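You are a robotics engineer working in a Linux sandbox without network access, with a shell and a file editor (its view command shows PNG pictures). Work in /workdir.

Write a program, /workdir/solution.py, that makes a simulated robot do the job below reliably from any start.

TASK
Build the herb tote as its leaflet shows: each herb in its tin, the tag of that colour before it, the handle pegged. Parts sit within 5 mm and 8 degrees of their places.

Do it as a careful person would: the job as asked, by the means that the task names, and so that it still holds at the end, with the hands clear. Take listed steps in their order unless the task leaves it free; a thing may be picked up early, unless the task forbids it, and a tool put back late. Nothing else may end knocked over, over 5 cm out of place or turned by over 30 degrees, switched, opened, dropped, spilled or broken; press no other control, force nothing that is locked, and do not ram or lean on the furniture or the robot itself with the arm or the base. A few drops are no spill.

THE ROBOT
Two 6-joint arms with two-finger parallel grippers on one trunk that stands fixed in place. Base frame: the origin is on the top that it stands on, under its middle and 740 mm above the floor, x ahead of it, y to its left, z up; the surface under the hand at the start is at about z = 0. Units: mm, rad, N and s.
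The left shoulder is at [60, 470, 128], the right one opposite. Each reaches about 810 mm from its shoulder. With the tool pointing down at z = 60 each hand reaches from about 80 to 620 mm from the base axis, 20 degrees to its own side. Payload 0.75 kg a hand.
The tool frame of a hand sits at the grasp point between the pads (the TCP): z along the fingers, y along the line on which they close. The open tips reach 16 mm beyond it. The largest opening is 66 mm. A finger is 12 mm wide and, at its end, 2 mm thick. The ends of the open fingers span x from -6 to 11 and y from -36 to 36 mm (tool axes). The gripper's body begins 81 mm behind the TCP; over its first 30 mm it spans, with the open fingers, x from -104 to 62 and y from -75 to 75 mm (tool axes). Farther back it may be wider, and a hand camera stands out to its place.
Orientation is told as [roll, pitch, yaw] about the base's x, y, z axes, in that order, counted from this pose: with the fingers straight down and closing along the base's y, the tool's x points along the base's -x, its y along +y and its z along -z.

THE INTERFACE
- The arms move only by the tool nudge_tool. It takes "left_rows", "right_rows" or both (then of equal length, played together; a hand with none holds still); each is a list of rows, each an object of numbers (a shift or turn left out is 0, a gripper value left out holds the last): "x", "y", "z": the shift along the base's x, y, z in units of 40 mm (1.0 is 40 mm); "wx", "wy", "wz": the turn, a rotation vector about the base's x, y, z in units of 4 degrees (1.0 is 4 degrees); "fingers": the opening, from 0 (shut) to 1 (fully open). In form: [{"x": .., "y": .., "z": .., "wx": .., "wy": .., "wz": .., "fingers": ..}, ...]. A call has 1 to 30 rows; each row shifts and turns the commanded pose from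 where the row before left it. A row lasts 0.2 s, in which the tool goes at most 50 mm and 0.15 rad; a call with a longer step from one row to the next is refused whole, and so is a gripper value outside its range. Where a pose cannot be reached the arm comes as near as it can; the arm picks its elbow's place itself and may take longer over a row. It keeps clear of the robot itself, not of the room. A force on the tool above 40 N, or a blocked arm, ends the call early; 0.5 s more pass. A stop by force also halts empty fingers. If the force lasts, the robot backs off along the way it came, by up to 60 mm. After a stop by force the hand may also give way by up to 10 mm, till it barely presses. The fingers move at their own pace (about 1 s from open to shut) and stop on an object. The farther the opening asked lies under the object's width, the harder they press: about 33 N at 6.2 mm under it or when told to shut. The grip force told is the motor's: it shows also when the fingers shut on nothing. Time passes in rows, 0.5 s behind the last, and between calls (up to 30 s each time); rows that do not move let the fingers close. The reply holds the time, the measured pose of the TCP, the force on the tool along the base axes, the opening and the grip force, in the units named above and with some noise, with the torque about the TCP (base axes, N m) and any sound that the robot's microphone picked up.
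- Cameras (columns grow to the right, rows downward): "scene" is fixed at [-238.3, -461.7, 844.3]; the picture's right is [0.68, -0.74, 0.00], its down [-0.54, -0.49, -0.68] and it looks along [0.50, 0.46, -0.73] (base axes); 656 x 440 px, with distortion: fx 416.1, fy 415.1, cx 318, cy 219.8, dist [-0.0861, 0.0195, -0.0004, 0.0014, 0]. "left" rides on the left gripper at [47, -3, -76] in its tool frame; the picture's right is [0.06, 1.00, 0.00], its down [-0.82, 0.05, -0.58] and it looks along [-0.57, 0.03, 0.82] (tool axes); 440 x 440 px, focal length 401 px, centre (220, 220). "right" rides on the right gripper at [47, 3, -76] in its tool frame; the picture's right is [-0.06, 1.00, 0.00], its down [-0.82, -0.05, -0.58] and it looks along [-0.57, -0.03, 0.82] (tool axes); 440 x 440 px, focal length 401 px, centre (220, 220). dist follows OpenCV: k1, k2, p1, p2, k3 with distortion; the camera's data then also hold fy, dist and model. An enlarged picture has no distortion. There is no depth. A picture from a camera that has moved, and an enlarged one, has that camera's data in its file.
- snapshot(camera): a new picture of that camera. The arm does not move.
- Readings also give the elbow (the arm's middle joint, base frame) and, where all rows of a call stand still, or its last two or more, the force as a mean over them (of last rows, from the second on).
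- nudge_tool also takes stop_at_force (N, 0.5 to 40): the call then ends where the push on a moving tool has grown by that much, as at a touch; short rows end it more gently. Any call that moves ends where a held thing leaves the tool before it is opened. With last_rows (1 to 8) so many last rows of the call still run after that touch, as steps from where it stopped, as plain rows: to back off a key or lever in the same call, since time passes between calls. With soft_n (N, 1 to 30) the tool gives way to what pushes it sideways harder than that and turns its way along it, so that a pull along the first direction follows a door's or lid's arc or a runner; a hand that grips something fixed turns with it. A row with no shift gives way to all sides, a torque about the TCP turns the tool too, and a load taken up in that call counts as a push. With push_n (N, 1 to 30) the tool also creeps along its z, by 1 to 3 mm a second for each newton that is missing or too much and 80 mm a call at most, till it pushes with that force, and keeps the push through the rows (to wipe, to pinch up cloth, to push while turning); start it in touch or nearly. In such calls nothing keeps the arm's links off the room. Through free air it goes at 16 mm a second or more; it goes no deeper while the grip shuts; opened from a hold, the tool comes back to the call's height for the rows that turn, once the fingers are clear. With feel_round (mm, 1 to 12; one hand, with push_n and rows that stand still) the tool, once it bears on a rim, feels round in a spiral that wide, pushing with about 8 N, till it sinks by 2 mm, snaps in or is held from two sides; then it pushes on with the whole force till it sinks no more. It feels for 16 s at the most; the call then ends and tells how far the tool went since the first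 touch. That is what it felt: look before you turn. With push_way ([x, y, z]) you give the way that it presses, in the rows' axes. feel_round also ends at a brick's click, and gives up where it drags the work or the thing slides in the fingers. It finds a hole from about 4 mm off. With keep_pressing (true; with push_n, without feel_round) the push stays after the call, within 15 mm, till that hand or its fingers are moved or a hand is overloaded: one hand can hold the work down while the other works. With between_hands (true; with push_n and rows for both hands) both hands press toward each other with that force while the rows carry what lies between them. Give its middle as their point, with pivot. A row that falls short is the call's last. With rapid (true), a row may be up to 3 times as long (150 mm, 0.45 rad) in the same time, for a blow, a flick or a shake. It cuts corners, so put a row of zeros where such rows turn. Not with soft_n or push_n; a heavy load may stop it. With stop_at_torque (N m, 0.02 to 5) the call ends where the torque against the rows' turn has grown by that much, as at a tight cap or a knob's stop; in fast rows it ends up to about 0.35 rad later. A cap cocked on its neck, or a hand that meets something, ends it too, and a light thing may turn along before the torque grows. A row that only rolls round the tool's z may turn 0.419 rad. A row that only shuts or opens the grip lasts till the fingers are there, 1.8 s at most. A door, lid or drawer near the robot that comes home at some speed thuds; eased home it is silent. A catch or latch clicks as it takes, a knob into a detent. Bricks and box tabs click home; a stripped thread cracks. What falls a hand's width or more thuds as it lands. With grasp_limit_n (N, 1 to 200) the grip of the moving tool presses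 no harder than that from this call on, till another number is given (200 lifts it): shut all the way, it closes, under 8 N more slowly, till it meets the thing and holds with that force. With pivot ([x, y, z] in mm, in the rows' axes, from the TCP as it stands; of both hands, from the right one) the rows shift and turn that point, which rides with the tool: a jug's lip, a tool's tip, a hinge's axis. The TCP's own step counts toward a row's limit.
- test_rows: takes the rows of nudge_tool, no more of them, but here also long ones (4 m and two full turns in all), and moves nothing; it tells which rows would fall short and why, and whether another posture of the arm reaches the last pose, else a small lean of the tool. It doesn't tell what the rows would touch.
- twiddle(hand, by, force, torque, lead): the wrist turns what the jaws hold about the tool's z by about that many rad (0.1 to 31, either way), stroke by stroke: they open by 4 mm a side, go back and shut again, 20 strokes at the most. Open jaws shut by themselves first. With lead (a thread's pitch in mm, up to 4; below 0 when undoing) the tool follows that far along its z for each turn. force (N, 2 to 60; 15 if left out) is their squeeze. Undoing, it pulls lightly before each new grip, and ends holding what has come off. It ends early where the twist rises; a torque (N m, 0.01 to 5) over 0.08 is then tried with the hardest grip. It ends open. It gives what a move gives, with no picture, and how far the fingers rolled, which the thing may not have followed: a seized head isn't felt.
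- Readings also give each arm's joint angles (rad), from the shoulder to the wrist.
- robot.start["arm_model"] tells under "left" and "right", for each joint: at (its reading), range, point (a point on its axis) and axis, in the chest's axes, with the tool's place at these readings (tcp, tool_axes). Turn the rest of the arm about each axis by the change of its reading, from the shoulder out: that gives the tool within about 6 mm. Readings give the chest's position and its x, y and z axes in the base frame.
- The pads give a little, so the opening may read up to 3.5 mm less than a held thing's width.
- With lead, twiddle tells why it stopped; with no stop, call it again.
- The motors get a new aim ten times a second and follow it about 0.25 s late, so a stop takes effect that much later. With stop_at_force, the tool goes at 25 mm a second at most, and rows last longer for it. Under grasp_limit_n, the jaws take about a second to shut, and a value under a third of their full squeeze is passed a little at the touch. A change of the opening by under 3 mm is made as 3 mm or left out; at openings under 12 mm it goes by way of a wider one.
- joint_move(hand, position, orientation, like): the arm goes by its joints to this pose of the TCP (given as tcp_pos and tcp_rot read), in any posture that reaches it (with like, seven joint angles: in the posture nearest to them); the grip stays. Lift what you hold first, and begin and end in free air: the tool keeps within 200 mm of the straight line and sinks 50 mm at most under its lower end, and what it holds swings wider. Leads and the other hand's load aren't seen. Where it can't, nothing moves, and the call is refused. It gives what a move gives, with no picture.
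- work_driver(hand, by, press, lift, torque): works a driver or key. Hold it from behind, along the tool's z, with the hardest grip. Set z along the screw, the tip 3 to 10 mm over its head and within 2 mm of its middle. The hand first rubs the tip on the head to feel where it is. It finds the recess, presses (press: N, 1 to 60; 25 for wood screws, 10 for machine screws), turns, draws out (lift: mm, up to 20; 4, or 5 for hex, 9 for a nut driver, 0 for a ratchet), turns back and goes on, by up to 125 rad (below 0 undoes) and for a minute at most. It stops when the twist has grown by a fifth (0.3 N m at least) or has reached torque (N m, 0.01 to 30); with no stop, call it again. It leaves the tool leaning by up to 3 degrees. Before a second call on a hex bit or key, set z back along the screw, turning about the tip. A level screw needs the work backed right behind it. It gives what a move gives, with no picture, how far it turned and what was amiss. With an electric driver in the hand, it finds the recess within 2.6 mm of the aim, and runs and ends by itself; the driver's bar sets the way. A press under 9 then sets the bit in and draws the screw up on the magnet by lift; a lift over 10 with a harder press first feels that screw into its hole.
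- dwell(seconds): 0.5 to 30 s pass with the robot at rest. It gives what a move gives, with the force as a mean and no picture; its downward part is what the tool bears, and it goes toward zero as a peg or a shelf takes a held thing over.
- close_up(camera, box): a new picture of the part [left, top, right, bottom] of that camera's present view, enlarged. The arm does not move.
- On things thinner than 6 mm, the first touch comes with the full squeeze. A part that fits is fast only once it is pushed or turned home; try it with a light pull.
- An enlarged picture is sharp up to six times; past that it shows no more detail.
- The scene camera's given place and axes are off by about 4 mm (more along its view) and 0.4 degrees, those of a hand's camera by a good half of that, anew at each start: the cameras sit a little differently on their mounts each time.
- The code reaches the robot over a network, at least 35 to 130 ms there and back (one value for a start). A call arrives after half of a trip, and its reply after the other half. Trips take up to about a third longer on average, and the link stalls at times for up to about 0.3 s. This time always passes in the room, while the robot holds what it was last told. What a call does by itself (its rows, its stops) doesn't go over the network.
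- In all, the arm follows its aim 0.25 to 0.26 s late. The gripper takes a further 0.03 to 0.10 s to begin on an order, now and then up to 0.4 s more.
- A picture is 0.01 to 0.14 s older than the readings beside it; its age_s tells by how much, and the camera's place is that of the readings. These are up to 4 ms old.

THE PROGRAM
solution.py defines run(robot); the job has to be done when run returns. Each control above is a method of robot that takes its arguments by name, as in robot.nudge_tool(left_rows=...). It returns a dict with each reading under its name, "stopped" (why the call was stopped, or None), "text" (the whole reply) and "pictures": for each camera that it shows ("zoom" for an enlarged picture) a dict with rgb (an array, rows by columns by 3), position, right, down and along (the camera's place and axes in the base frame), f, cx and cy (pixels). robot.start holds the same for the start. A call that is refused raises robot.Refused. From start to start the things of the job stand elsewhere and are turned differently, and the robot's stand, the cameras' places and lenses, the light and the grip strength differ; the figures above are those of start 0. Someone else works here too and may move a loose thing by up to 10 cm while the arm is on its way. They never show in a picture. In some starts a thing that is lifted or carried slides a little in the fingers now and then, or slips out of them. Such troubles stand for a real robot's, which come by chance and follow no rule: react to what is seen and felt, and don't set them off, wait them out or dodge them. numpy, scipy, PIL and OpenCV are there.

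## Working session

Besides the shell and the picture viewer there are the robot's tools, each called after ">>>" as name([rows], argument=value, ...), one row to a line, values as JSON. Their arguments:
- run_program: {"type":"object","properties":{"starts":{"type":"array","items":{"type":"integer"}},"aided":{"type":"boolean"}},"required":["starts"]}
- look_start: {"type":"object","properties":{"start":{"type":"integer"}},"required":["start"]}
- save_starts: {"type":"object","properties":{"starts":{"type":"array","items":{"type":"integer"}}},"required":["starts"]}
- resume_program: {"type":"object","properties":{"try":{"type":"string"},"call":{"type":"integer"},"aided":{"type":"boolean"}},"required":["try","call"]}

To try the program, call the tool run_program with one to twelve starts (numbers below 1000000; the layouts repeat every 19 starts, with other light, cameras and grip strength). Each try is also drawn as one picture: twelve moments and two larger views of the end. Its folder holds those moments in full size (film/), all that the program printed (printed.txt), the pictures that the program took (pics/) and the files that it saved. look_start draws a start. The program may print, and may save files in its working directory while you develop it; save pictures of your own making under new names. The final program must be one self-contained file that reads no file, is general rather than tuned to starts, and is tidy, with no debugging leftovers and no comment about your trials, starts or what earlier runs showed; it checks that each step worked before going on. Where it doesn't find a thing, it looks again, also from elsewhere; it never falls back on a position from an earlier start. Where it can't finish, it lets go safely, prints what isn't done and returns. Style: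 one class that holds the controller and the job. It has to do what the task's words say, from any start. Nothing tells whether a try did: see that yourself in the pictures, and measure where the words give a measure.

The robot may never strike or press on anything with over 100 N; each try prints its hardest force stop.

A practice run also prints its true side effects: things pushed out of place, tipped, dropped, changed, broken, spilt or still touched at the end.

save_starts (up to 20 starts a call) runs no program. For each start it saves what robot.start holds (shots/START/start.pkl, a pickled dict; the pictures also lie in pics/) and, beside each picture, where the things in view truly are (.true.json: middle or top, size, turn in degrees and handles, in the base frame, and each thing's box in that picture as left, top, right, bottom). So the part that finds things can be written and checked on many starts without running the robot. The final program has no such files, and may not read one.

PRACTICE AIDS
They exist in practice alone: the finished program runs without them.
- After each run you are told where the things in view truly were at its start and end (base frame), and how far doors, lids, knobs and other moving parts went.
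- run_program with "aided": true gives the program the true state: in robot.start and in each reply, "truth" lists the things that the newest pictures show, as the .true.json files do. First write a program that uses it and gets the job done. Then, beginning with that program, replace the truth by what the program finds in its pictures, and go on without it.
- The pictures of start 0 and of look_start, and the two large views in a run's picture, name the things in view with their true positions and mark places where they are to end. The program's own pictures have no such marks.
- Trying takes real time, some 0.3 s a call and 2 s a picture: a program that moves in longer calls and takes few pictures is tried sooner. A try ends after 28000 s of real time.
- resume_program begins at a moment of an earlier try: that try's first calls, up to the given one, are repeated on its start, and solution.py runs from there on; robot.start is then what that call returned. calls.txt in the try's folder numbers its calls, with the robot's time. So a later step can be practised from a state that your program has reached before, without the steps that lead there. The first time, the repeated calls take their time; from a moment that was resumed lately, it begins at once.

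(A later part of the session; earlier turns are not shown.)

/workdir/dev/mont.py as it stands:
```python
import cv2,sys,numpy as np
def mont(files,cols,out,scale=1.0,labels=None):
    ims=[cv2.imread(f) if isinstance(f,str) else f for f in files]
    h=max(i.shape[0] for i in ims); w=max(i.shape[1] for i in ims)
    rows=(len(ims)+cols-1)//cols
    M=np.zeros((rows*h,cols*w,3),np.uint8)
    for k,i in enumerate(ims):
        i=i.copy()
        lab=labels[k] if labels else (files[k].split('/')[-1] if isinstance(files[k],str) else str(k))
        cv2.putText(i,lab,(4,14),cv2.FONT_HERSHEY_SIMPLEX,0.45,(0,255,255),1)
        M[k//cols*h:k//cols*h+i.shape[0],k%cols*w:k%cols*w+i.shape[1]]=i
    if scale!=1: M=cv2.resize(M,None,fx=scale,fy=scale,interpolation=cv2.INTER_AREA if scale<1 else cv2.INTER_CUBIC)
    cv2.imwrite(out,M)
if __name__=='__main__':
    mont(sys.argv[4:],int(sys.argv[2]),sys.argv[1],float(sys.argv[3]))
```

View /workdir/runs/033_start88/film.png

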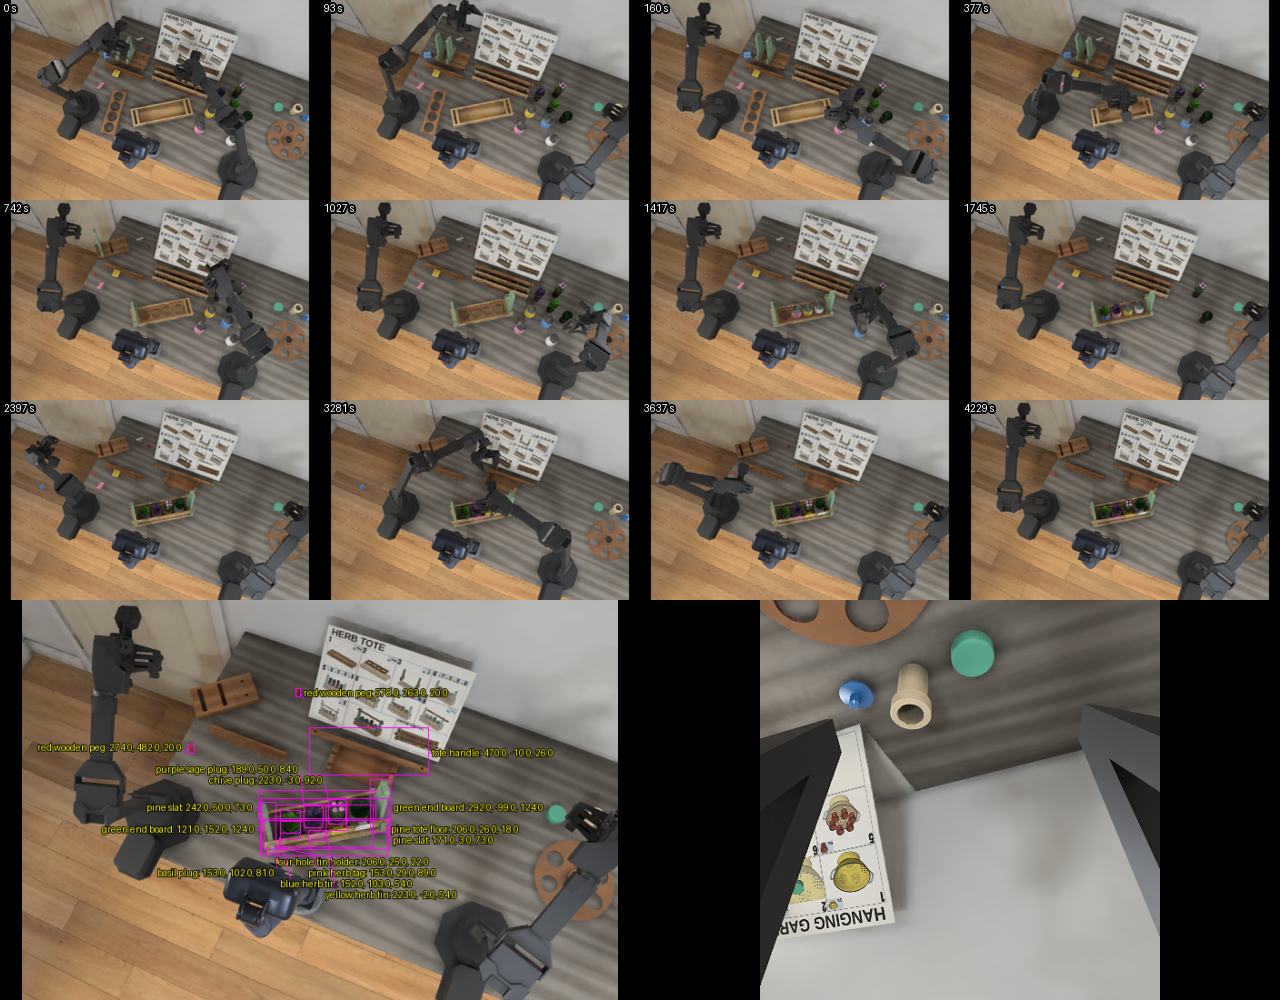

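```bash
cd /workdir; sed -n 274,298p runs/033_start88/calls.txt | tr '\n' ';'; cat dev/pic.py; python3 dev/pic.py 033_start88 276 297 4 0.7
```

```text
274 580.6 s nudge_tool;275 582.3 s nudge_tool;276 584.0 s nudge_tool;277 584.1 s close_up;278 590.7 s nudge_tool;279 593.0 s nudge_tool;280 594.4 s nudge_tool;281 594.5 s close_up;282 600.6 s nudge_tool;283 600.7 s close_up;284 607.2 s nudge_tool;285 613.8 s nudge_tool;286 614.8 s nudge_tool;287 614.8 s close_up;288 621.4 s nudge_tool;289 625.7 s nudge_tool;290 625.8 s close_up;291 632.4 s nudge_tool;292 635.5 s nudge_tool;293 635.6 s close_up;294 642.1 s nudge_tool;295 648.7 s nudge_tool;296 649.6 s nudge_tool;297 649.7 s close_up;298 663.2 s nudge_tool;import sys,glob,os
sys.path.insert(0,'/workdir/dev')
from mont import mont
# pic.py RUN FROM TO cols scale : pictures between my call numbers
run,a,b=sys.argv[1],int(sys.argv[2]),int(sys.argv[3])
p=sorted(glob.glob(f'/workdir/runs/{run}/pics/*zoom.png'),key=lambda f:int(os.path.basename(f).split('_')[0]))
c=[int(l.split()[0]) for l in open(f'/workdir/runs/{run}/calls.txt') if 'close_up' in l]
pairs=[(n,f) for n,f in zip(c[-len(p):],p) if a<=n<=b]
import cv2
ims=[cv2.imread(f) for _,f in pairs]; ims=[i[:, (i.shape[1]-440)//2:][:, :440] if i.shape[0]==440 else i for i in ims]
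mont(ims,int(sys.argv[4]),'/workdir/view/a.png',float(sys.argv[5]),[str(n) for n,_ in pairs]); print(len(pairs))
7
```

View /workdir/view/a.png

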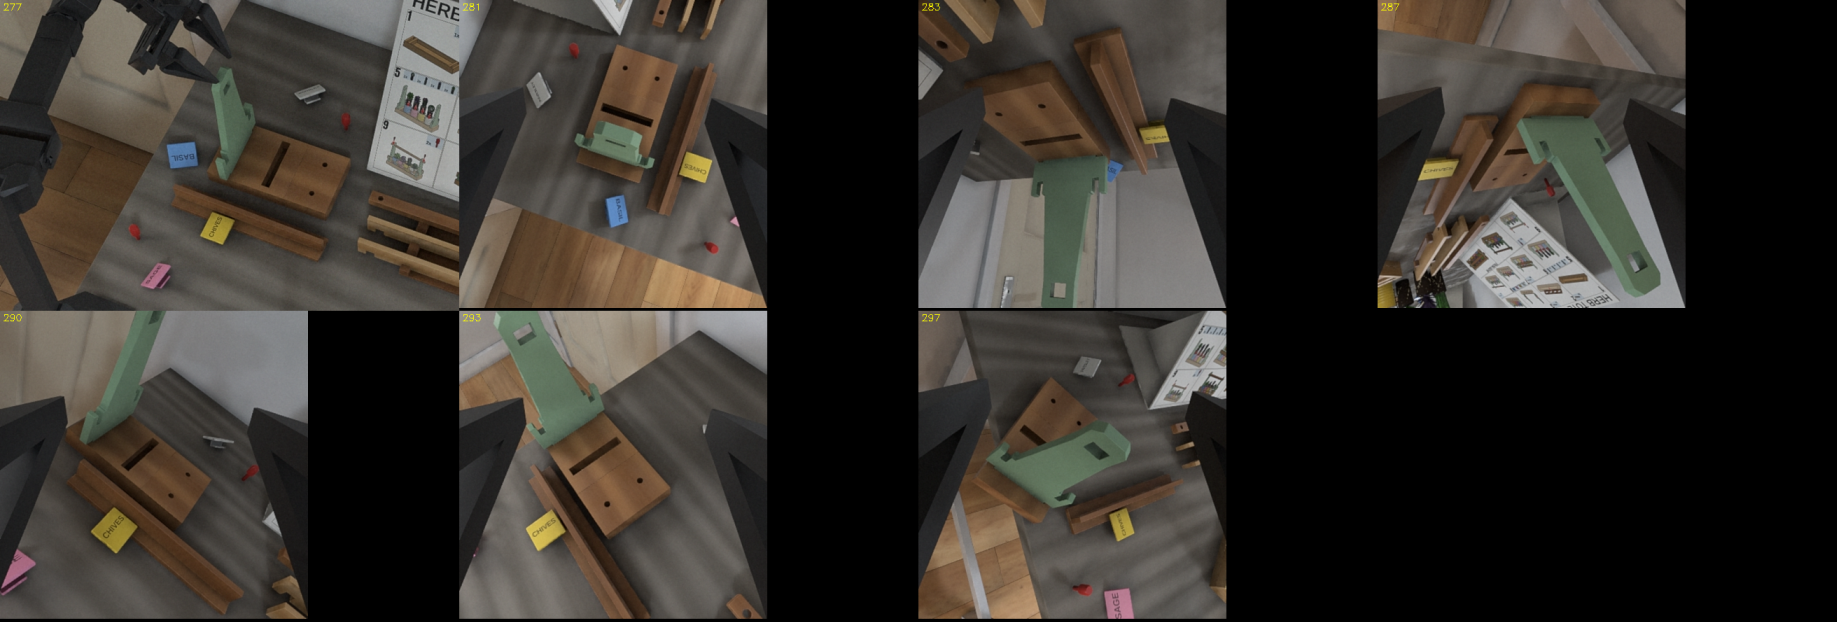

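```bash
cd /workdir; f(){ awk -v a=$2 -v b=$3 '$1>=a && $1<=b' runs/033_start$1/log.txt | grep -v "settle\|fingers" | sed 's/\[floor s\([0-9.]*\) n\([0-9]*\) d\[\(.\{14\}\).*/[floor \1 \2 \3/' | cut -c1-210; echo; }; f 82 255 400; f 82 470 512
```

```text
 256   67  > put holder left
 263   68    fit#7 slr [holder s0.67 n482 d[-0.2  0.9  0.8 -0.2 -0.7 -0.2]] [floor 0.73 711 -0.3 -0.3 -0.1
 263   68   line_up holder = 1.55
 263   68   > insert holder left  0.40
 270   68     fit#8 slrr [holder s0.53 n694 d[ 2.1  0.1  2.7  0.1 -0.5 -0.1]] [floor 0.67 769 -0.  -0.  -0.4
 270   69     fit#9 slrr [holder s0.56 n696 d[ 0.2 -0.1  0.8  0.  -0.4 -0. ]] [floor 0.62 765  0.1 -0.  -0.3
 270   69    line_up holder = 0.95
 281   69    peck [-1.2  2.9 -5.1] [-1.2  3.2 -6.3] [-0.3  2.9 -7.8] [-0.3  3.3 -9. ] F [-1.4  5.2 -1.3]
 281   69    advance short -2.1 err [ 0.3 -0.2 -2.1  0.7  0.8  0.2] F [-1.4  5.2 -1.3] w 7.2
 284   69    fit#10 slr [holder s0.70 n339 d[-0.6 -0.8 -2.7 -0.3  0.8 -0.1]] [floor 0.73 400 -1.2  1.1  1.1
 286   69    advance short -0.2 err [ 1.2  0.2 -0.2  0.1 -0.2  0. ] F [-0.5  1.5  0.5] w 7.2
 289   69    fit#11 slr [holder s0.67 n267 d[-0.4 -0.3 -0.1 -0.1  0.8 -0.2]] [floor 0.77 452 -0.2  0.6 -0.6
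 289   69   < insert True
 289   69   > let_go left
 292   69  > is_home holder
 298   70   fit#12 slrl [holder s0.66 n478 d[ 0.2  1.7 -0.4 -0.1  0.4 -0.2]] [floor 0.76 736  0.1  0.7 -0.2
 298   70   misfit holder = 1.03 0.01
 298   70  < is_home True
 298   70  CHECKPOINT holder 298
 298   70  > locate board 1
 303   70   fit#13 srl [board 1 s0.58 n283 d[ 0.   0.2  0.1 -0.1 -0.  -0.6]]
 303   70  misfit board 1 = 287.21 0.08
 303   71  plan board 1 give 0 (1.0, ['left w12 k0.0 at[  0.   4. 160.] z[ 0.   0.6 -0.8]'])
 303   71  > pick board 1 left 
 310   71   fit#14 l [board 1 s0.77 n40 d[ 0.2 -0.7 -0.6  0.1  0.1  0.1]]
 313   71   fit#15 l [board 1 s0.82 n32 d[ 0.2  0.3  0.  -0.   0.  -0. ]]
 316   71   advance short 0.1 err [-0.6 -1.6 -0.4  0.1  0.4 -0.1] F [-5.3  1.2 -1.2] w 27.6
 321   71  > put board 1 left
 327   71    fit#16 slr [board 1 s0.26 n385 d[-2.2 -0.   1.   0.6  1.8  0.1]] [floor 0.78 309  0.4 -0.2  0. 
 337   72    fit#17 slrrrr [board 1 s0.22 n844 d[ 1.7  0.1 -2.7  0.9 -0.3  0.6]] [floor 0.75 732 -0.7  0.8  0.3
 337   73    fit#18 slrrrr [board 1 s0.25 n840 d[ 0.2 -0.2 -0.9 -0.4 -0.1  0.3]] [floor 0.75 732  0.1 -0.1  0.1
 337   73  TROUBLE board 1 it was lost from sight
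 337   73  plan board 1 give 0 (0.2, ['left w12 k0 at[  0.   4. 161.] z[-0.   0.6 -0.8]'])
 337   73  > put board 1 left
 345   73    fit#19 slr [board 1 s0.22 n387 d[-1.4 -0.6 -1.1 -0.6  0.3  0.6]] [floor 0.77 307  0.4  0.3  0.1
 356   74    fit#20 slrrrr [board 1 s0.24 n914 d[-0.9 -1.1 -1.6 -0.2  0.7  0.8]] [floor 0.77 730 -0.3  0.5 -0.4
 356   75    fit#21 slrrrr [board 1 s0.23 n909 d[ 0.8  0.2 -0.4  0.2 -1.1  0. ]] [floor 0.78 729 -0.1 -0.1 -0.1
 356   75  TROUBLE board 1 it was lost from sight
 356   77  plan board 1 give 0 (13.6, ['left w12 k0 at[  0.   4. 161.] z[-0.   0.6 -0.8]', 'right w57 k0 at[ -2.   0. 120.] z[1. 0. 0.]'])
 356   77  > set_down board 1 
 356   77   > hand_over board 1 right  [ 311.3 -131.8  536.2]
 364   77    fit#22 slr [board 1 s0.21 n403 d[ 0.1  0.2 -0.1  0.7  0.5 -0.1]]
 364   77  TROUBLE board 1 it was lost from sight
 389   77  advance short 221.2 err [ -1.6   1.3 221.2  -0.2  -0.8   0.6] F [-3.3  8.7  8.3] w 11.0
 389   77  > let_go left
 391   77   !! nudge_tool None heard: thud
 392   77  > locate board 2
 399   78   fit#23 srl [board 2 s0.56 n577 d[ 0.5  0.2  0.5  0.  -0.1 -0.3]]
 399   78  misfit board 2 = 597.12 0.07
 399   79  plan board 2 give 0 (6.2, ['left w12 k0.0 at[  0.   3. 160.] z[ 0.   0.5 -0.9]', 'right w12 k0 at[  0.  -2. 119.] z[ 0.  -0.9 -0.3]'])
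 399   79  > pick board 2 left 

 476   83     fit#32 slrlll [board 2 s0.57 n691 d[-0.4  1.2  1.7  0.2  0.1 -0.6]] [floor 0.51 676 -0.2 -0.6 -0. 
 476   83    line_up board 2 = 1.76
 487   83    peck [-4.   1.9 -7. ] [-4.   2.2 -7. ] F [-4.7 -3.1 27.8]
 487   83    advance short -2.0 err [ 0.2  2.1 -2.  -1.   0.1  0.2] F [-4.7 -3.1 27.8] w 11.3
 490   83    fit#33 slr [board 2 s0.24 n316 d[-0.1  0.5  0.5 -0.7 -1.2  0.4]] [floor 0.52 253 -0.   0.3  0.6
 490   84    fit#34 slr [board 2 s0.42 n315 d[-0.   0.3  0.8  0.2  0.1  0. ]] [floor 0.51 250  0.1 -0.3 -0.1
 492   84    advance short -0.5 err [-4.4  3.8 -0.5 -0.1 -0.2  0.3] F [-7.1 -0.5 28.8] w 11.3
 495   84    fit#35 slr [board 2 s0.24 n325 d[-1.2 -0.5 -0.2 -0.9  0.3 -0.8]] [floor 0.53 253  0.5  0.9 -0.4
 495   85    fit#36 slr [board 2 s0.24 n323 d[-0.2  0.  -0.1  0.1  0.2 -0. ]] [floor 0.53 254  0.1 -0.1 -0. 
 495   85   < insert True
 495   85   > let_go right
 498   85  > is_home board 2
 508   86   fit#37 slrrr [board 2 s0.17 n736 d[ 0.2 -0.   0.4 -0.2  0.2 -0.1]] [floor 0.49 658 -0.  -0.7 -0.8
 508   87   fit#38 slrrr [board 2 s0.18 n717 d[0.  0.  0.4 0.  0.  0. ]] [floor 0.52 649 -0.2 -0.2 -0.4
 508   87  < is_home False
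 508   87  TROUBLE board 2 it did not come to rest in its place
 508   87  > locate board 1
 511   87   fit#39 slr [board 1 s0.22 n478 d[-0.  -0.4  0.  -0.1 -0.2 -0.1]]
 511   87   fit#40 slr [board 1 s0.24 n480 d[ 0.  -0.  -0.1 -0.1  0.   0. ]]
```

```bash
cd /workdir; wc -l src/*
```

```text
   108 src/00_head.py
   125 src/10_solids.py
   116 src/15_parts.py
    21 src/17_colours.py
    79 src/18_grasps.py
    65 src/19_places.py
   191 src/20_arm.py
   115 src/25_world.py
    69 src/30_camera.py
   139 src/35_survey.py
   143 src/40_fit.py
   244 src/45_find.py
    97 src/47_fallen.py
   221 src/50_plan.py
   248 src/55_track.py
   333 src/60_handle.py
   131 src/70_job.py
  2445 total
```

```bash
cd /workdir; cat src/00_head.py src/10_solids.py src/15_parts.py
```

```text
"""Builds the herb tote with two arms, from camera pictures and joint readings.

Lengths are in mm and angles in rad. Poses are 4 x 4 matrices in the base frame.
"""
import functools
import itertools
from types import SimpleNamespace as Record

import cv2
import numpy as np
from scipy.ndimage import map_coordinates
from scipy.spatial import ConvexHull
from scipy.spatial.transform import Rotation

HANDS = ("left", "right")
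OTHER = {"left": "right", "right": "left"}
SIDE = {"left": 1.0, "right": -1.0}
X, Y, Z = np.eye(3)

SHOULDER = {hand: np.array([60.0, 470.0 * SIDE[hand], 128.0]) for hand in HANDS}
UPPER_ARM, FOREARM, HAND_LENGTH = np.array([59.55, 0.0, 300.0]), 300.0, 199.8
JOINT_LOW = np.array([-2.6, -1.6, 0.42, -2.98, 0.16, -2.98])
JOINT_HIGH = np.array([2.6, 1.18, 2.85, 2.98, 2.15, 2.98])
FULL_OPENING, TIP = 66.0, 17.0
SWING = np.array([400, 400, 320, 110, 200, 50])  # about how many mm a radian of each joint moves the hand

# A soft joint rests SAG * load behind its aim, give or take PLAY + PLAY_GAIN * |load|.
SAG = np.array([0.0, -2.6, -2.4, -11.0, -7.0, 0.0]) * 1e-3
PLAY = np.array([2.3, 3.8, 4.5, 2.8, 3.0, 2.8]) * 1e-3
PLAY_GAIN = np.array([0.0, 1.4, 0.4, 0.0, 0.0, 0.0]) * 1e-3

REST = {hand: np.array([0.3 * SIDE[hand], -0.5, 1.6, 0.0, 1.7, 0.0]) for hand in HANDS}
# Where the left camera goes to survey its half of the table (x, y, z), and the spot that it faces (x, y).
SURVEY = np.array([(200, 560, 430, 480, 380), (230, 420, 430, 330, 650), (180, 330, 430, 430, 80),
                   (380, 100, 420, 380, 420), (330, 60, 430, 400, 20), (130, 60, 420, 140, 0),
                   (130, 220, 430, 130, 200), (300, 260, 450, 300, 260), (470, 300, 440, 600, 280),
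                   (480, 470, 430, 620, 500), (420, 420, 450, 180, 340), (330, 480, 450, 330, 480),
                   (400, 660, 430, 470, 680), (170, 640, 430, 180, 640), (290, 230, 400, 70, 300)], float)
AIM_DOUBT = 0.002  # how far a camera's aim may still be off after calibration
SURE = 0.52  # the support by the edges in pictures that leaves no doubt of a pose
LEAFLET_ZONE, LEAFLET_FACING = np.array([590.0, 70.0, 130.0]), np.array([-0.866, 0.0, 0.5])


def require(condition, trouble):
    if not condition:
        raise RuntimeError(trouble)


def unit(v):
    return v / np.maximum(np.linalg.norm(v, axis=-1, keepdims=True), 1e-12)


def joined(records):
    return Record(**{key: np.concatenate([vars(record)[key] for record in records]) for key in vars(records[0])})


def chosen_rows(record, rows):
    return Record(**{key: value[rows] for key, value in vars(record).items()})


def skew(v):
    x, y, z = np.moveaxis(np.asarray(v, float), -1, 0)
    zero = np.zeros_like(x)
    return np.stack([zero, -z, y, z, zero, -x, -y, x, zero], -1).reshape(x.shape + (3, 3))


def spin(vector):
    """The rotation matrices of rotation vectors."""
    angle = np.maximum(np.linalg.norm(vector, axis=-1), 1e-12)[..., None, None]
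    cross = skew(vector) / angle
    return np.eye(3) + np.sin(angle) * cross + (1 - np.cos(angle)) * cross @ cross


def about(axis, angle):
    return spin(np.multiply.outer(angle, axis))


def spin_of(rotation):
    return Rotation.from_matrix(rotation).as_rotvec()


def pose(position=(0, 0, 0), rotation=np.eye(3)):
    position = np.asarray(position, float)
    result = np.zeros(np.broadcast_shapes(position.shape[:-1], rotation.shape[:-2]) + (4, 4))
    result[..., :3, :3], result[..., :3, 3], result[..., 3, 3] = rotation, position, 1
    return result


def inverse(frame):
    back = np.swapaxes(frame[..., :3, :3], -1, -2)
    return pose(-(back @ frame[..., :3, 3:])[..., 0], back)


def apply(frame, points):
    return points @ np.swapaxes(frame[..., :3, :3], -1, -2) + (
        frame[:3, 3] if frame.ndim == 2 else frame[..., None, :3, 3])


def moved(frame, step):
    """A pose shifted by step[:3] and turned about its own origin by step[3:], in base axes."""
    return pose(frame[..., :3, 3] + step[..., :3], spin(step[..., 3:]) @ frame[..., :3, :3])


def step_between(start, end):
    turn = spin_of(end[..., :3, :3] @ np.swapaxes(start[..., :3, :3], -1, -2))
    return np.concatenate([end[..., :3, 3] - start[..., :3, 3], turn], -1)


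# -------------------------------------------------------------------- solids

def box(x, y, z):
    return np.array(list(itertools.product(x, y, z)), float)


def ring(radius, z, sides=12):
    angle = np.arange(sides) * 2 * np.pi / sides
    return np.stack([radius * np.cos(angle), radius * np.sin(angle), np.full(sides, float(z))], 1)


def drum(radius, low, high, top=None):
    return np.vstack([ring(radius, low), ring(radius if top is None else top, high)])


def convex(points):
    """A convex solid: its corners, its planes (padded to one count) and the ends of its edges."""
    hull = ConvexHull(points)
    _, first, face = np.unique(hull.equations.round(2) + 0.0, axis=0, return_index=True, return_inverse=True)
    ridges = [np.delete(hull.simplices[a], k) for a, beside in enumerate(hull.neighbors)
              for k, b in enumerate(beside) if a < b and face[a] != face[b]]
    return Record(corners=points[hull.vertices], planes=np.resize(hull.equations[first], (max(14, len(first)), 4)),
                  ridges=points[np.array(ridges)])


def dots_on(solids, spacing):
    """Points along the edges of solids."""
    dots = [np.linspace(a, b, int(np.linalg.norm(b - a) / spacing) + 2)
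            for solid in solids for a, b in solid.ridges]
    return np.unique(np.vstack(dots).round(2), axis=0)


def balls_in(corners, cell):
    """Balls (x, y, z, radius) that fill a box."""
    low, size = corners.min(0), np.ptp(corners, axis=0)
    count = np.ceil(size / cell).astype(int)
    centres = low + (box(*map(range, count)) + 0.5) * size / count
    return np.c_[centres, np.full(len(centres), 0.43 * np.linalg.norm(size / count))]


def gather(placed):
    """Arrays for quick tests, from (owner, pose, solid) entries."""
    planes, low, high = [], [], []
    for _, frame, solid in placed:
        normals, corners = solid.planes[:, :3] @ frame[:3, :3].T, apply(frame, solid.corners)
        planes.append(np.c_[normals, solid.planes[:, 3] - normals @ frame[:3, 3]])
        low.append(corners.min(0))
        high.append(corners.max(0))
    return Record(owners=[entry[0] for entry in placed], planes=np.array(planes, np.float32).reshape(-1, 14, 4),
                  low=np.reshape(low, (-1, 3)), high=np.reshape(high, (-1, 3)))


def gaps(world, points, radii, enough=25.0):
    """For each set of balls, its least distance from the solids of a world, up to `enough`."""
    result = np.full(points.shape[:-1], enough, np.float32)
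    flat, least = np.ascontiguousarray(points.reshape(-1, 3).T, np.float32), result.reshape(-1)
    radii = np.broadcast_to(radii, result.shape).reshape(-1).astype(np.float32)
    low, high = flat - (radii + enough), flat + (radii + enough)
    for k in np.flatnonzero(((world.low < high.max(1)) & (world.high > low.min(1))).all(1)):
        near = np.flatnonzero(low[2] < world.high[k, 2])
        for axis in (1, 0):
            near = near[(low[axis, near] < world.high[k, axis]) & (high[axis, near] > world.low[k, axis])]
        if len(near):
            sides = np.maximum(world.planes[k, :, :3] @ flat[:, near] + world.planes[k, :, 3:], -99)
            outside = np.maximum(world.low[k, :, None] - flat[:, near], flat[:, near] - world.high[k, :, None])
            bounds = np.linalg.norm(np.maximum(outside, 0), axis=0)
            distance = np.maximum(sides.max(0), np.where(bounds > 0, bounds, -99))
            least[near] = np.minimum(least[near], distance - radii[near])
    return result.min(-1)


def burial(world, eye, points, slack=0.0):
    """For each point: what share of its way to the eye lies behind the solids, shrunk by `slack`."""
    result = np.zeros(len(points), np.float32)
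    rays = (eye - points).astype(np.float32)
    middle, radius = (world.low + world.high) / 2, np.linalg.norm(world.high - world.low, axis=1) / 2
    along = np.clip((middle - eye) @ unit(-rays).T, 0, np.linalg.norm(rays, axis=1))
    miss = ((middle - eye) ** 2).sum(1)[:, None] - 2 * along * ((middle - eye) @ unit(-rays).T) + along ** 2
    for k, close in enumerate(miss < radius[:, None] ** 2):
        near = np.flatnonzero(close)
        if len(near):
            normals = world.planes[k, :, :3]
            depth, rate = normals @ points[near].T + world.planes[k, :, 3:] + slack, normals @ rays[near].T
            cross = -depth / np.where(np.abs(rate) < 1e-6, 1e-6, rate)
            enter = np.where(rate <= -1e-6, cross, 0).max(0, initial=0)
            leave = np.where(rate > -1e-6, cross, 1).min(0, initial=1)
            result[near] = np.maximum(result[near], leave * (enter < leave))
    return result


def hidden(world, eye, points, slack=0.0):
    return burial(world, eye, points, slack) > 0


# -------------------------------------------------------------------- the robot's shape

def finger_piece(*sections):
    """A stretch of the finger on the +y side of the shut gripper, from (z, x range, y range) cuts."""
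    return convex(np.vstack([box(x, y, (z,)) for z, x, y in sections]))


FINGER_CUTS = ((TIP, (-1, 8), (0, 1.8)), (0, (-9, 13), (1.5, 9.5)), (-30, (-22, 20), (4, 24.5)),
               (-45, (-27, 28), (5.5, 28)), (-68, (-21, 21), (7.5, 28)))
FINGER = [finger_piece(a, b) for a, b in zip(FINGER_CUTS, FINGER_CUTS[1:])]
FINGER_DOTS = dots_on(FINGER, 7.0)
# Boxes of the arm: index of the link frame, corners, size of the balls that stand for the box.
ARM_BOXES = ((1, box((-22, 22), (-50, 50), (-25, 75)), 60), (1, box((-17, 17), (-22, 22), (75, 270)), 50),
             (1, box((-22, 85), (-50, 50), (265, 328)), 60), (2, box((-24, 24), (-52, 52), (-25, 80)), 55),
             (2, box((-20, 20), (-24, 24), (80, 215)), 48), (3, box((-26, 26), (-36, 36), (-90, 22)), 40),
             (4, box((-30, 30), (-33, 33), (0, 75)), 40), (5, box((-40, 16), (-22, 22), (-132, -96)), 30),
             (5, box((-22, 22), (-75, 75), (-96, -68)), 22), (5, box((22, 63), (-12, 12), (-98, -72)), 21),
             (5, box((-112, -62), (-22, 22), (-135, -90)), 26), (5, box((-62, -40), (-16, 16), (-132, -112)), 32))
ARM_SOLIDS = [(link, convex(corners)) for link, corners, _ in ARM_BOXES]
ARM_BALLS = [(link, balls_in(corners, cell)) for link, corners, cell in ARM_BOXES]
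HAND_BALLS = np.vstack([balls for link, balls in ARM_BALLS if link == 5])
FOOT = [convex(drum(106, 0, 22)), convex(drum(68, 22, 82)), convex(drum(60, 82, 150)),
        convex(box((-205, -60), (-48, 48), (0, 72)))]
KEEP_OUT = convex(drum(110, 0, 82))  # the robot keeps its hands this far from an arm's foot
TRUNK = [convex(drum(47, 0, 50)), convex(drum(40, 50, 115)),
         convex(np.vstack([ring(27, 90), ring(28, 580) - 160 * X])), convex(box((-190, -60), (-60, 60), (580, 760)))]
TABLE = convex(box((-400, 900), (-1200, 1200), (-200, 0)))
UNSEEN = [convex(box((x, 900), (-1200, 1200), (0, z))) for x, z in ((-100, 175), (370, 285), (690, 1200))]
OUTSKIRTS = [convex(box((200, 900), y, (0, 290))) for y in ((-1200, -640), (780, 1200))]
CLUTTER_HEIGHT = 75.0


# -------------------------------------------------------------------- the parts

def depth_in(solids, points):
    """How deep points lie in a set of solids; negative outside."""
    return -np.min([(points @ solid.planes[:, :3].T + solid.planes[:, 3]).max(-1) for solid in solids], axis=0)


def creases(solids, spacing, least):
    """Points and directions along those edges that remain when solids are joined; at least so many to an edge."""
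    rows, turn = [], (np.arange(24) + 0.5) * np.pi / 12
    for a, b in np.concatenate([solid.ridges for solid in solids]):
        along, count = unit(b - a), max(least, round(np.linalg.norm(b - a) / spacing))
        across = unit(np.cross(along, np.eye(3)[np.abs(along).argmin()]))
        points = a + np.outer((np.arange(count) + 0.5) / count, b - a)
        inside = (depth_in(solids, points[:, None] + 0.5 * about(along, turn) @ across) > 0).mean(1)
        rows += [np.r_[point, along] for point in points[(np.abs(inside - 0.5) > 0.1) & (inside < 0.95)]]
    rows = np.array(rows)
    return rows[np.unique(rows[:, :3].round(), axis=0, return_index=True)[1]]


def circle(radius, z, x=0.0, count=24):
    points = ring(radius, 0, count)
    return np.hstack([points + (x, 0, z), np.cross(Z, points) / radius])


def shape(colours, rests, pieces, circles=(), outline=(), spacing=6.0, least=1, block=False):
    """A part's model: convex solids, sharp edges, and the (z, radius) outline of a round one.

    Each of its rests is a rotation vector, a height above the table, and the level at which it shows best.
    """
    solids, corners = [convex(piece) for piece in pieces], np.vstack(pieces)
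    middle, size = (corners.min(0) + corners.max(0)) / 2, np.ptp(corners, axis=0)
    edged = [convex(corners)] if block else solids
    core = middle + size * np.random.default_rng(0).uniform(-0.5, 0.5, (1500, 3))
    return Record(colours=colours.split(), rests=rests, solids=solids, corners=corners, middle=middle, size=size,
                  dots=dots_on(edged, 9.0), core=core[depth_in(solids, core) > 0][:150],
                  outline=np.reshape(outline, (-1, 2)), bulk=gather([(None, np.eye(4), solid) for solid in solids]),
                  edges=np.vstack(([] if len(outline) else [creases(edged, spacing, least)]) + list(circles)))


def corner_shift(model, one, other):
    """How far, at most, a part's corners move from one pose to another."""
    return np.abs(apply(one, model.corners) - apply(other, model.corners)).max()


def both(piece, axis):
    return [piece, piece * (1 - 2 * axis)]


def slab(half, *corners):
    """A prism, 2 * half thick along x, from its (y, z) corners."""
    return np.array([(x, y, z) for x in (-half, half) for y, z in corners], float)


def web(x):
    """The holder's wood between two holes."""
    wedge = np.vstack([box((x - half, x + half), (y,), (0, 16)) for half, y in ((3.75, 9), (22, 28))])
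    return [np.clip(piece, -131.5, 131.5) for piece in both(wedge, Y) + [box((x - 3.75, x + 3.75), (-9, 9), (0, 16))]]


def plug(colours, top, radius):
    """A herb: its root ball, and its leaves as an upright ellipsoid."""
    cuts = [(76 + (top - 76) * height, radius * width) for height, width in ((0, 0.8), (0.4, 1), (0.6, 1), (0.85, 0.75), (1, 0.3))]
    leaves = [drum(lower, low, high, upper) for (low, lower), (high, upper) in zip(cuts, cuts[1:])]
    return shape("soil " + colours, [(UPRIGHT, 0, 70)] + lying(Y, 22), [drum(19, 0, 76, 22)] + leaves,
                 [circle(19, 0)], np.linspace((5, 19.2), (70, 21.8), 14))


def lying(axis, level):
    return [(side * np.pi / 2 * axis, 0, level) for side in (1, -1)]


def kind_of(name):
    return name.rstrip(" 12")


UPRIGHT, TAG_THICKNESS = 0 * Z, 3.0
SLOT_X, SLAT_Y, TIN_X, PEG_X = 151.5, 43.0, (-96.0, -32.0, 32.0, 96.0), 167.5
DECK, NOTCH_Z, HOLE_Z, HEAD_GAP = 14.0, 53.5, 193.25, 3.0
COLOURS, HERBS = ("blue", "pink", "yellow", "white"), ("basil", "sage", "chives", "parsley")
SHAPES = {
    "floor": shape("pine", [(UPRIGHT, 0, 30)],
                   [box((-158, 158), (-42, 42), (0, DECK))] + both(box((-170, 170), (42, 50), (0, 36)), Y)
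                   + both(box((158, 170), (-42, 42), (0, 36)), X) + both(box((133, 145), (-42, 42), (DECK, 36)), X)),
    "holder": shape("brown", [(UPRIGHT, 0, 14)], both(box((-131.5, 131.5), (28, 41), (0, 16)), Y)
                    + [piece for x in range(-128, 129, 64) for piece in web(x)],
                    [circle(28.25, 16, x) for x in TIN_X], block=True),
    "board": shape("green", [(UPRIGHT, 5, 60)] + lying(Y, 10),
                   [box((-6, 6), (-41, 41), (0, 24)), box((-6, 6), (-56, 56), (24, NOTCH_Z)),
                             box((-6, 6), (-38.5, 38.5), (NOTCH_Z, 74)),
                             slab(6, (-34, 74), (34, 74), (21.2, 185), (-21.2, 185)),
                             slab(6, (-21, 201.5), (21, 201.5), (21, 212), (13, 220), (-13, 220), (-21, 212))]
                   + both(box((-6, 6), (47.5, 56), (NOTCH_Z, 74)), Y) + both(box((-6, 6), (10, 21), (185, 201.5)), Y)),
    "slat": shape("pine", [(UPRIGHT, 5, 34)] + lying(X, 7),
                  [box((-172, 172), (-4, 4), (12, 34)), box((-145, 145), (-4, 4), (0, 12))]
                  + both(box((159, 172), (-4, 4), (0, 12)), X), least=4),
    "handle": shape("brown", [(UPRIGHT, 19, 31), (UPRIGHT, 0, 12), (np.pi / 2 * X, 0, 16)],
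                    [box((-184, 184), (-9, 9), (-7, 7))],
                    [circle(4.4, z, x, 20) for x in (-PEG_X, PEG_X) for z in (-7, 7)], least=11),
    "peg": shape("red", [(UPRIGHT, 0, 30), (np.pi * X, 0, 14)] + lying(1.1 * Y, 7),
                 [drum(3.45, 0, 22), drum(7, 22, 37), drum(7, 37, 40, 5)],
                 [circle(1.8, 0, count=6), circle(6.9, 22, count=16), circle(5, 40, count=16)],
                 [(z, 3.45) for z in range(5, 21, 2)] + [(z, 7) for z in range(23, 37, 2)]),
    "stand": shape("brown pine", [(UPRIGHT, 0, 24)], [box((-100, 100), (-52, 52), (0, 26))]),
    "rail": shape("brown", [(UPRIGHT, 0, 6)], [box((-125, 125), (-20, 20), (0, 7)), box((-125, 125), (-4, 4), (7, 33))]),
    "rack": shape("brown", [(UPRIGHT, 0, 6)], [box((-100, 100), (-56, 56), (0, 5))] + both(box((85, 100), (-56, 56), (5, 19)), X)),
    "basil": plug("basil", 126, 23.5), "sage": plug("sage", 132, 23),
    "chives": plug("chives blossom rose", 148, 21.5), "parsley": plug("parsley", 124, 24.5)}
for colour in COLOURS:
    shades = colour + {"blue": " sky", "pink": " rose", "yellow": " lemon"}.get(colour, "")
    SHAPES[colour + " tin"] = shape(shades, [(UPRIGHT, 0, 14), (np.pi / 2 * Y, 0, 30)], [drum(26.5, 0, 80)], [circle(26, 0), circle(26.3, 77.3), circle(25.3, 80)],
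                                    [(z, 26) for z in range(6, 76, 5)])
    SHAPES[colour + " tag"] = shape(shades, [(-2.3 * X, 0, 18)],
                                    [box((-22, 22), (-TAG_THICKNESS, 0), (-19, 19)), box((-12, 12), (0, 13), (1.8, 4.8)),
                                     box((-12, 12), (10.5, 13), (-11, 1.8))], spacing=3.0)
```

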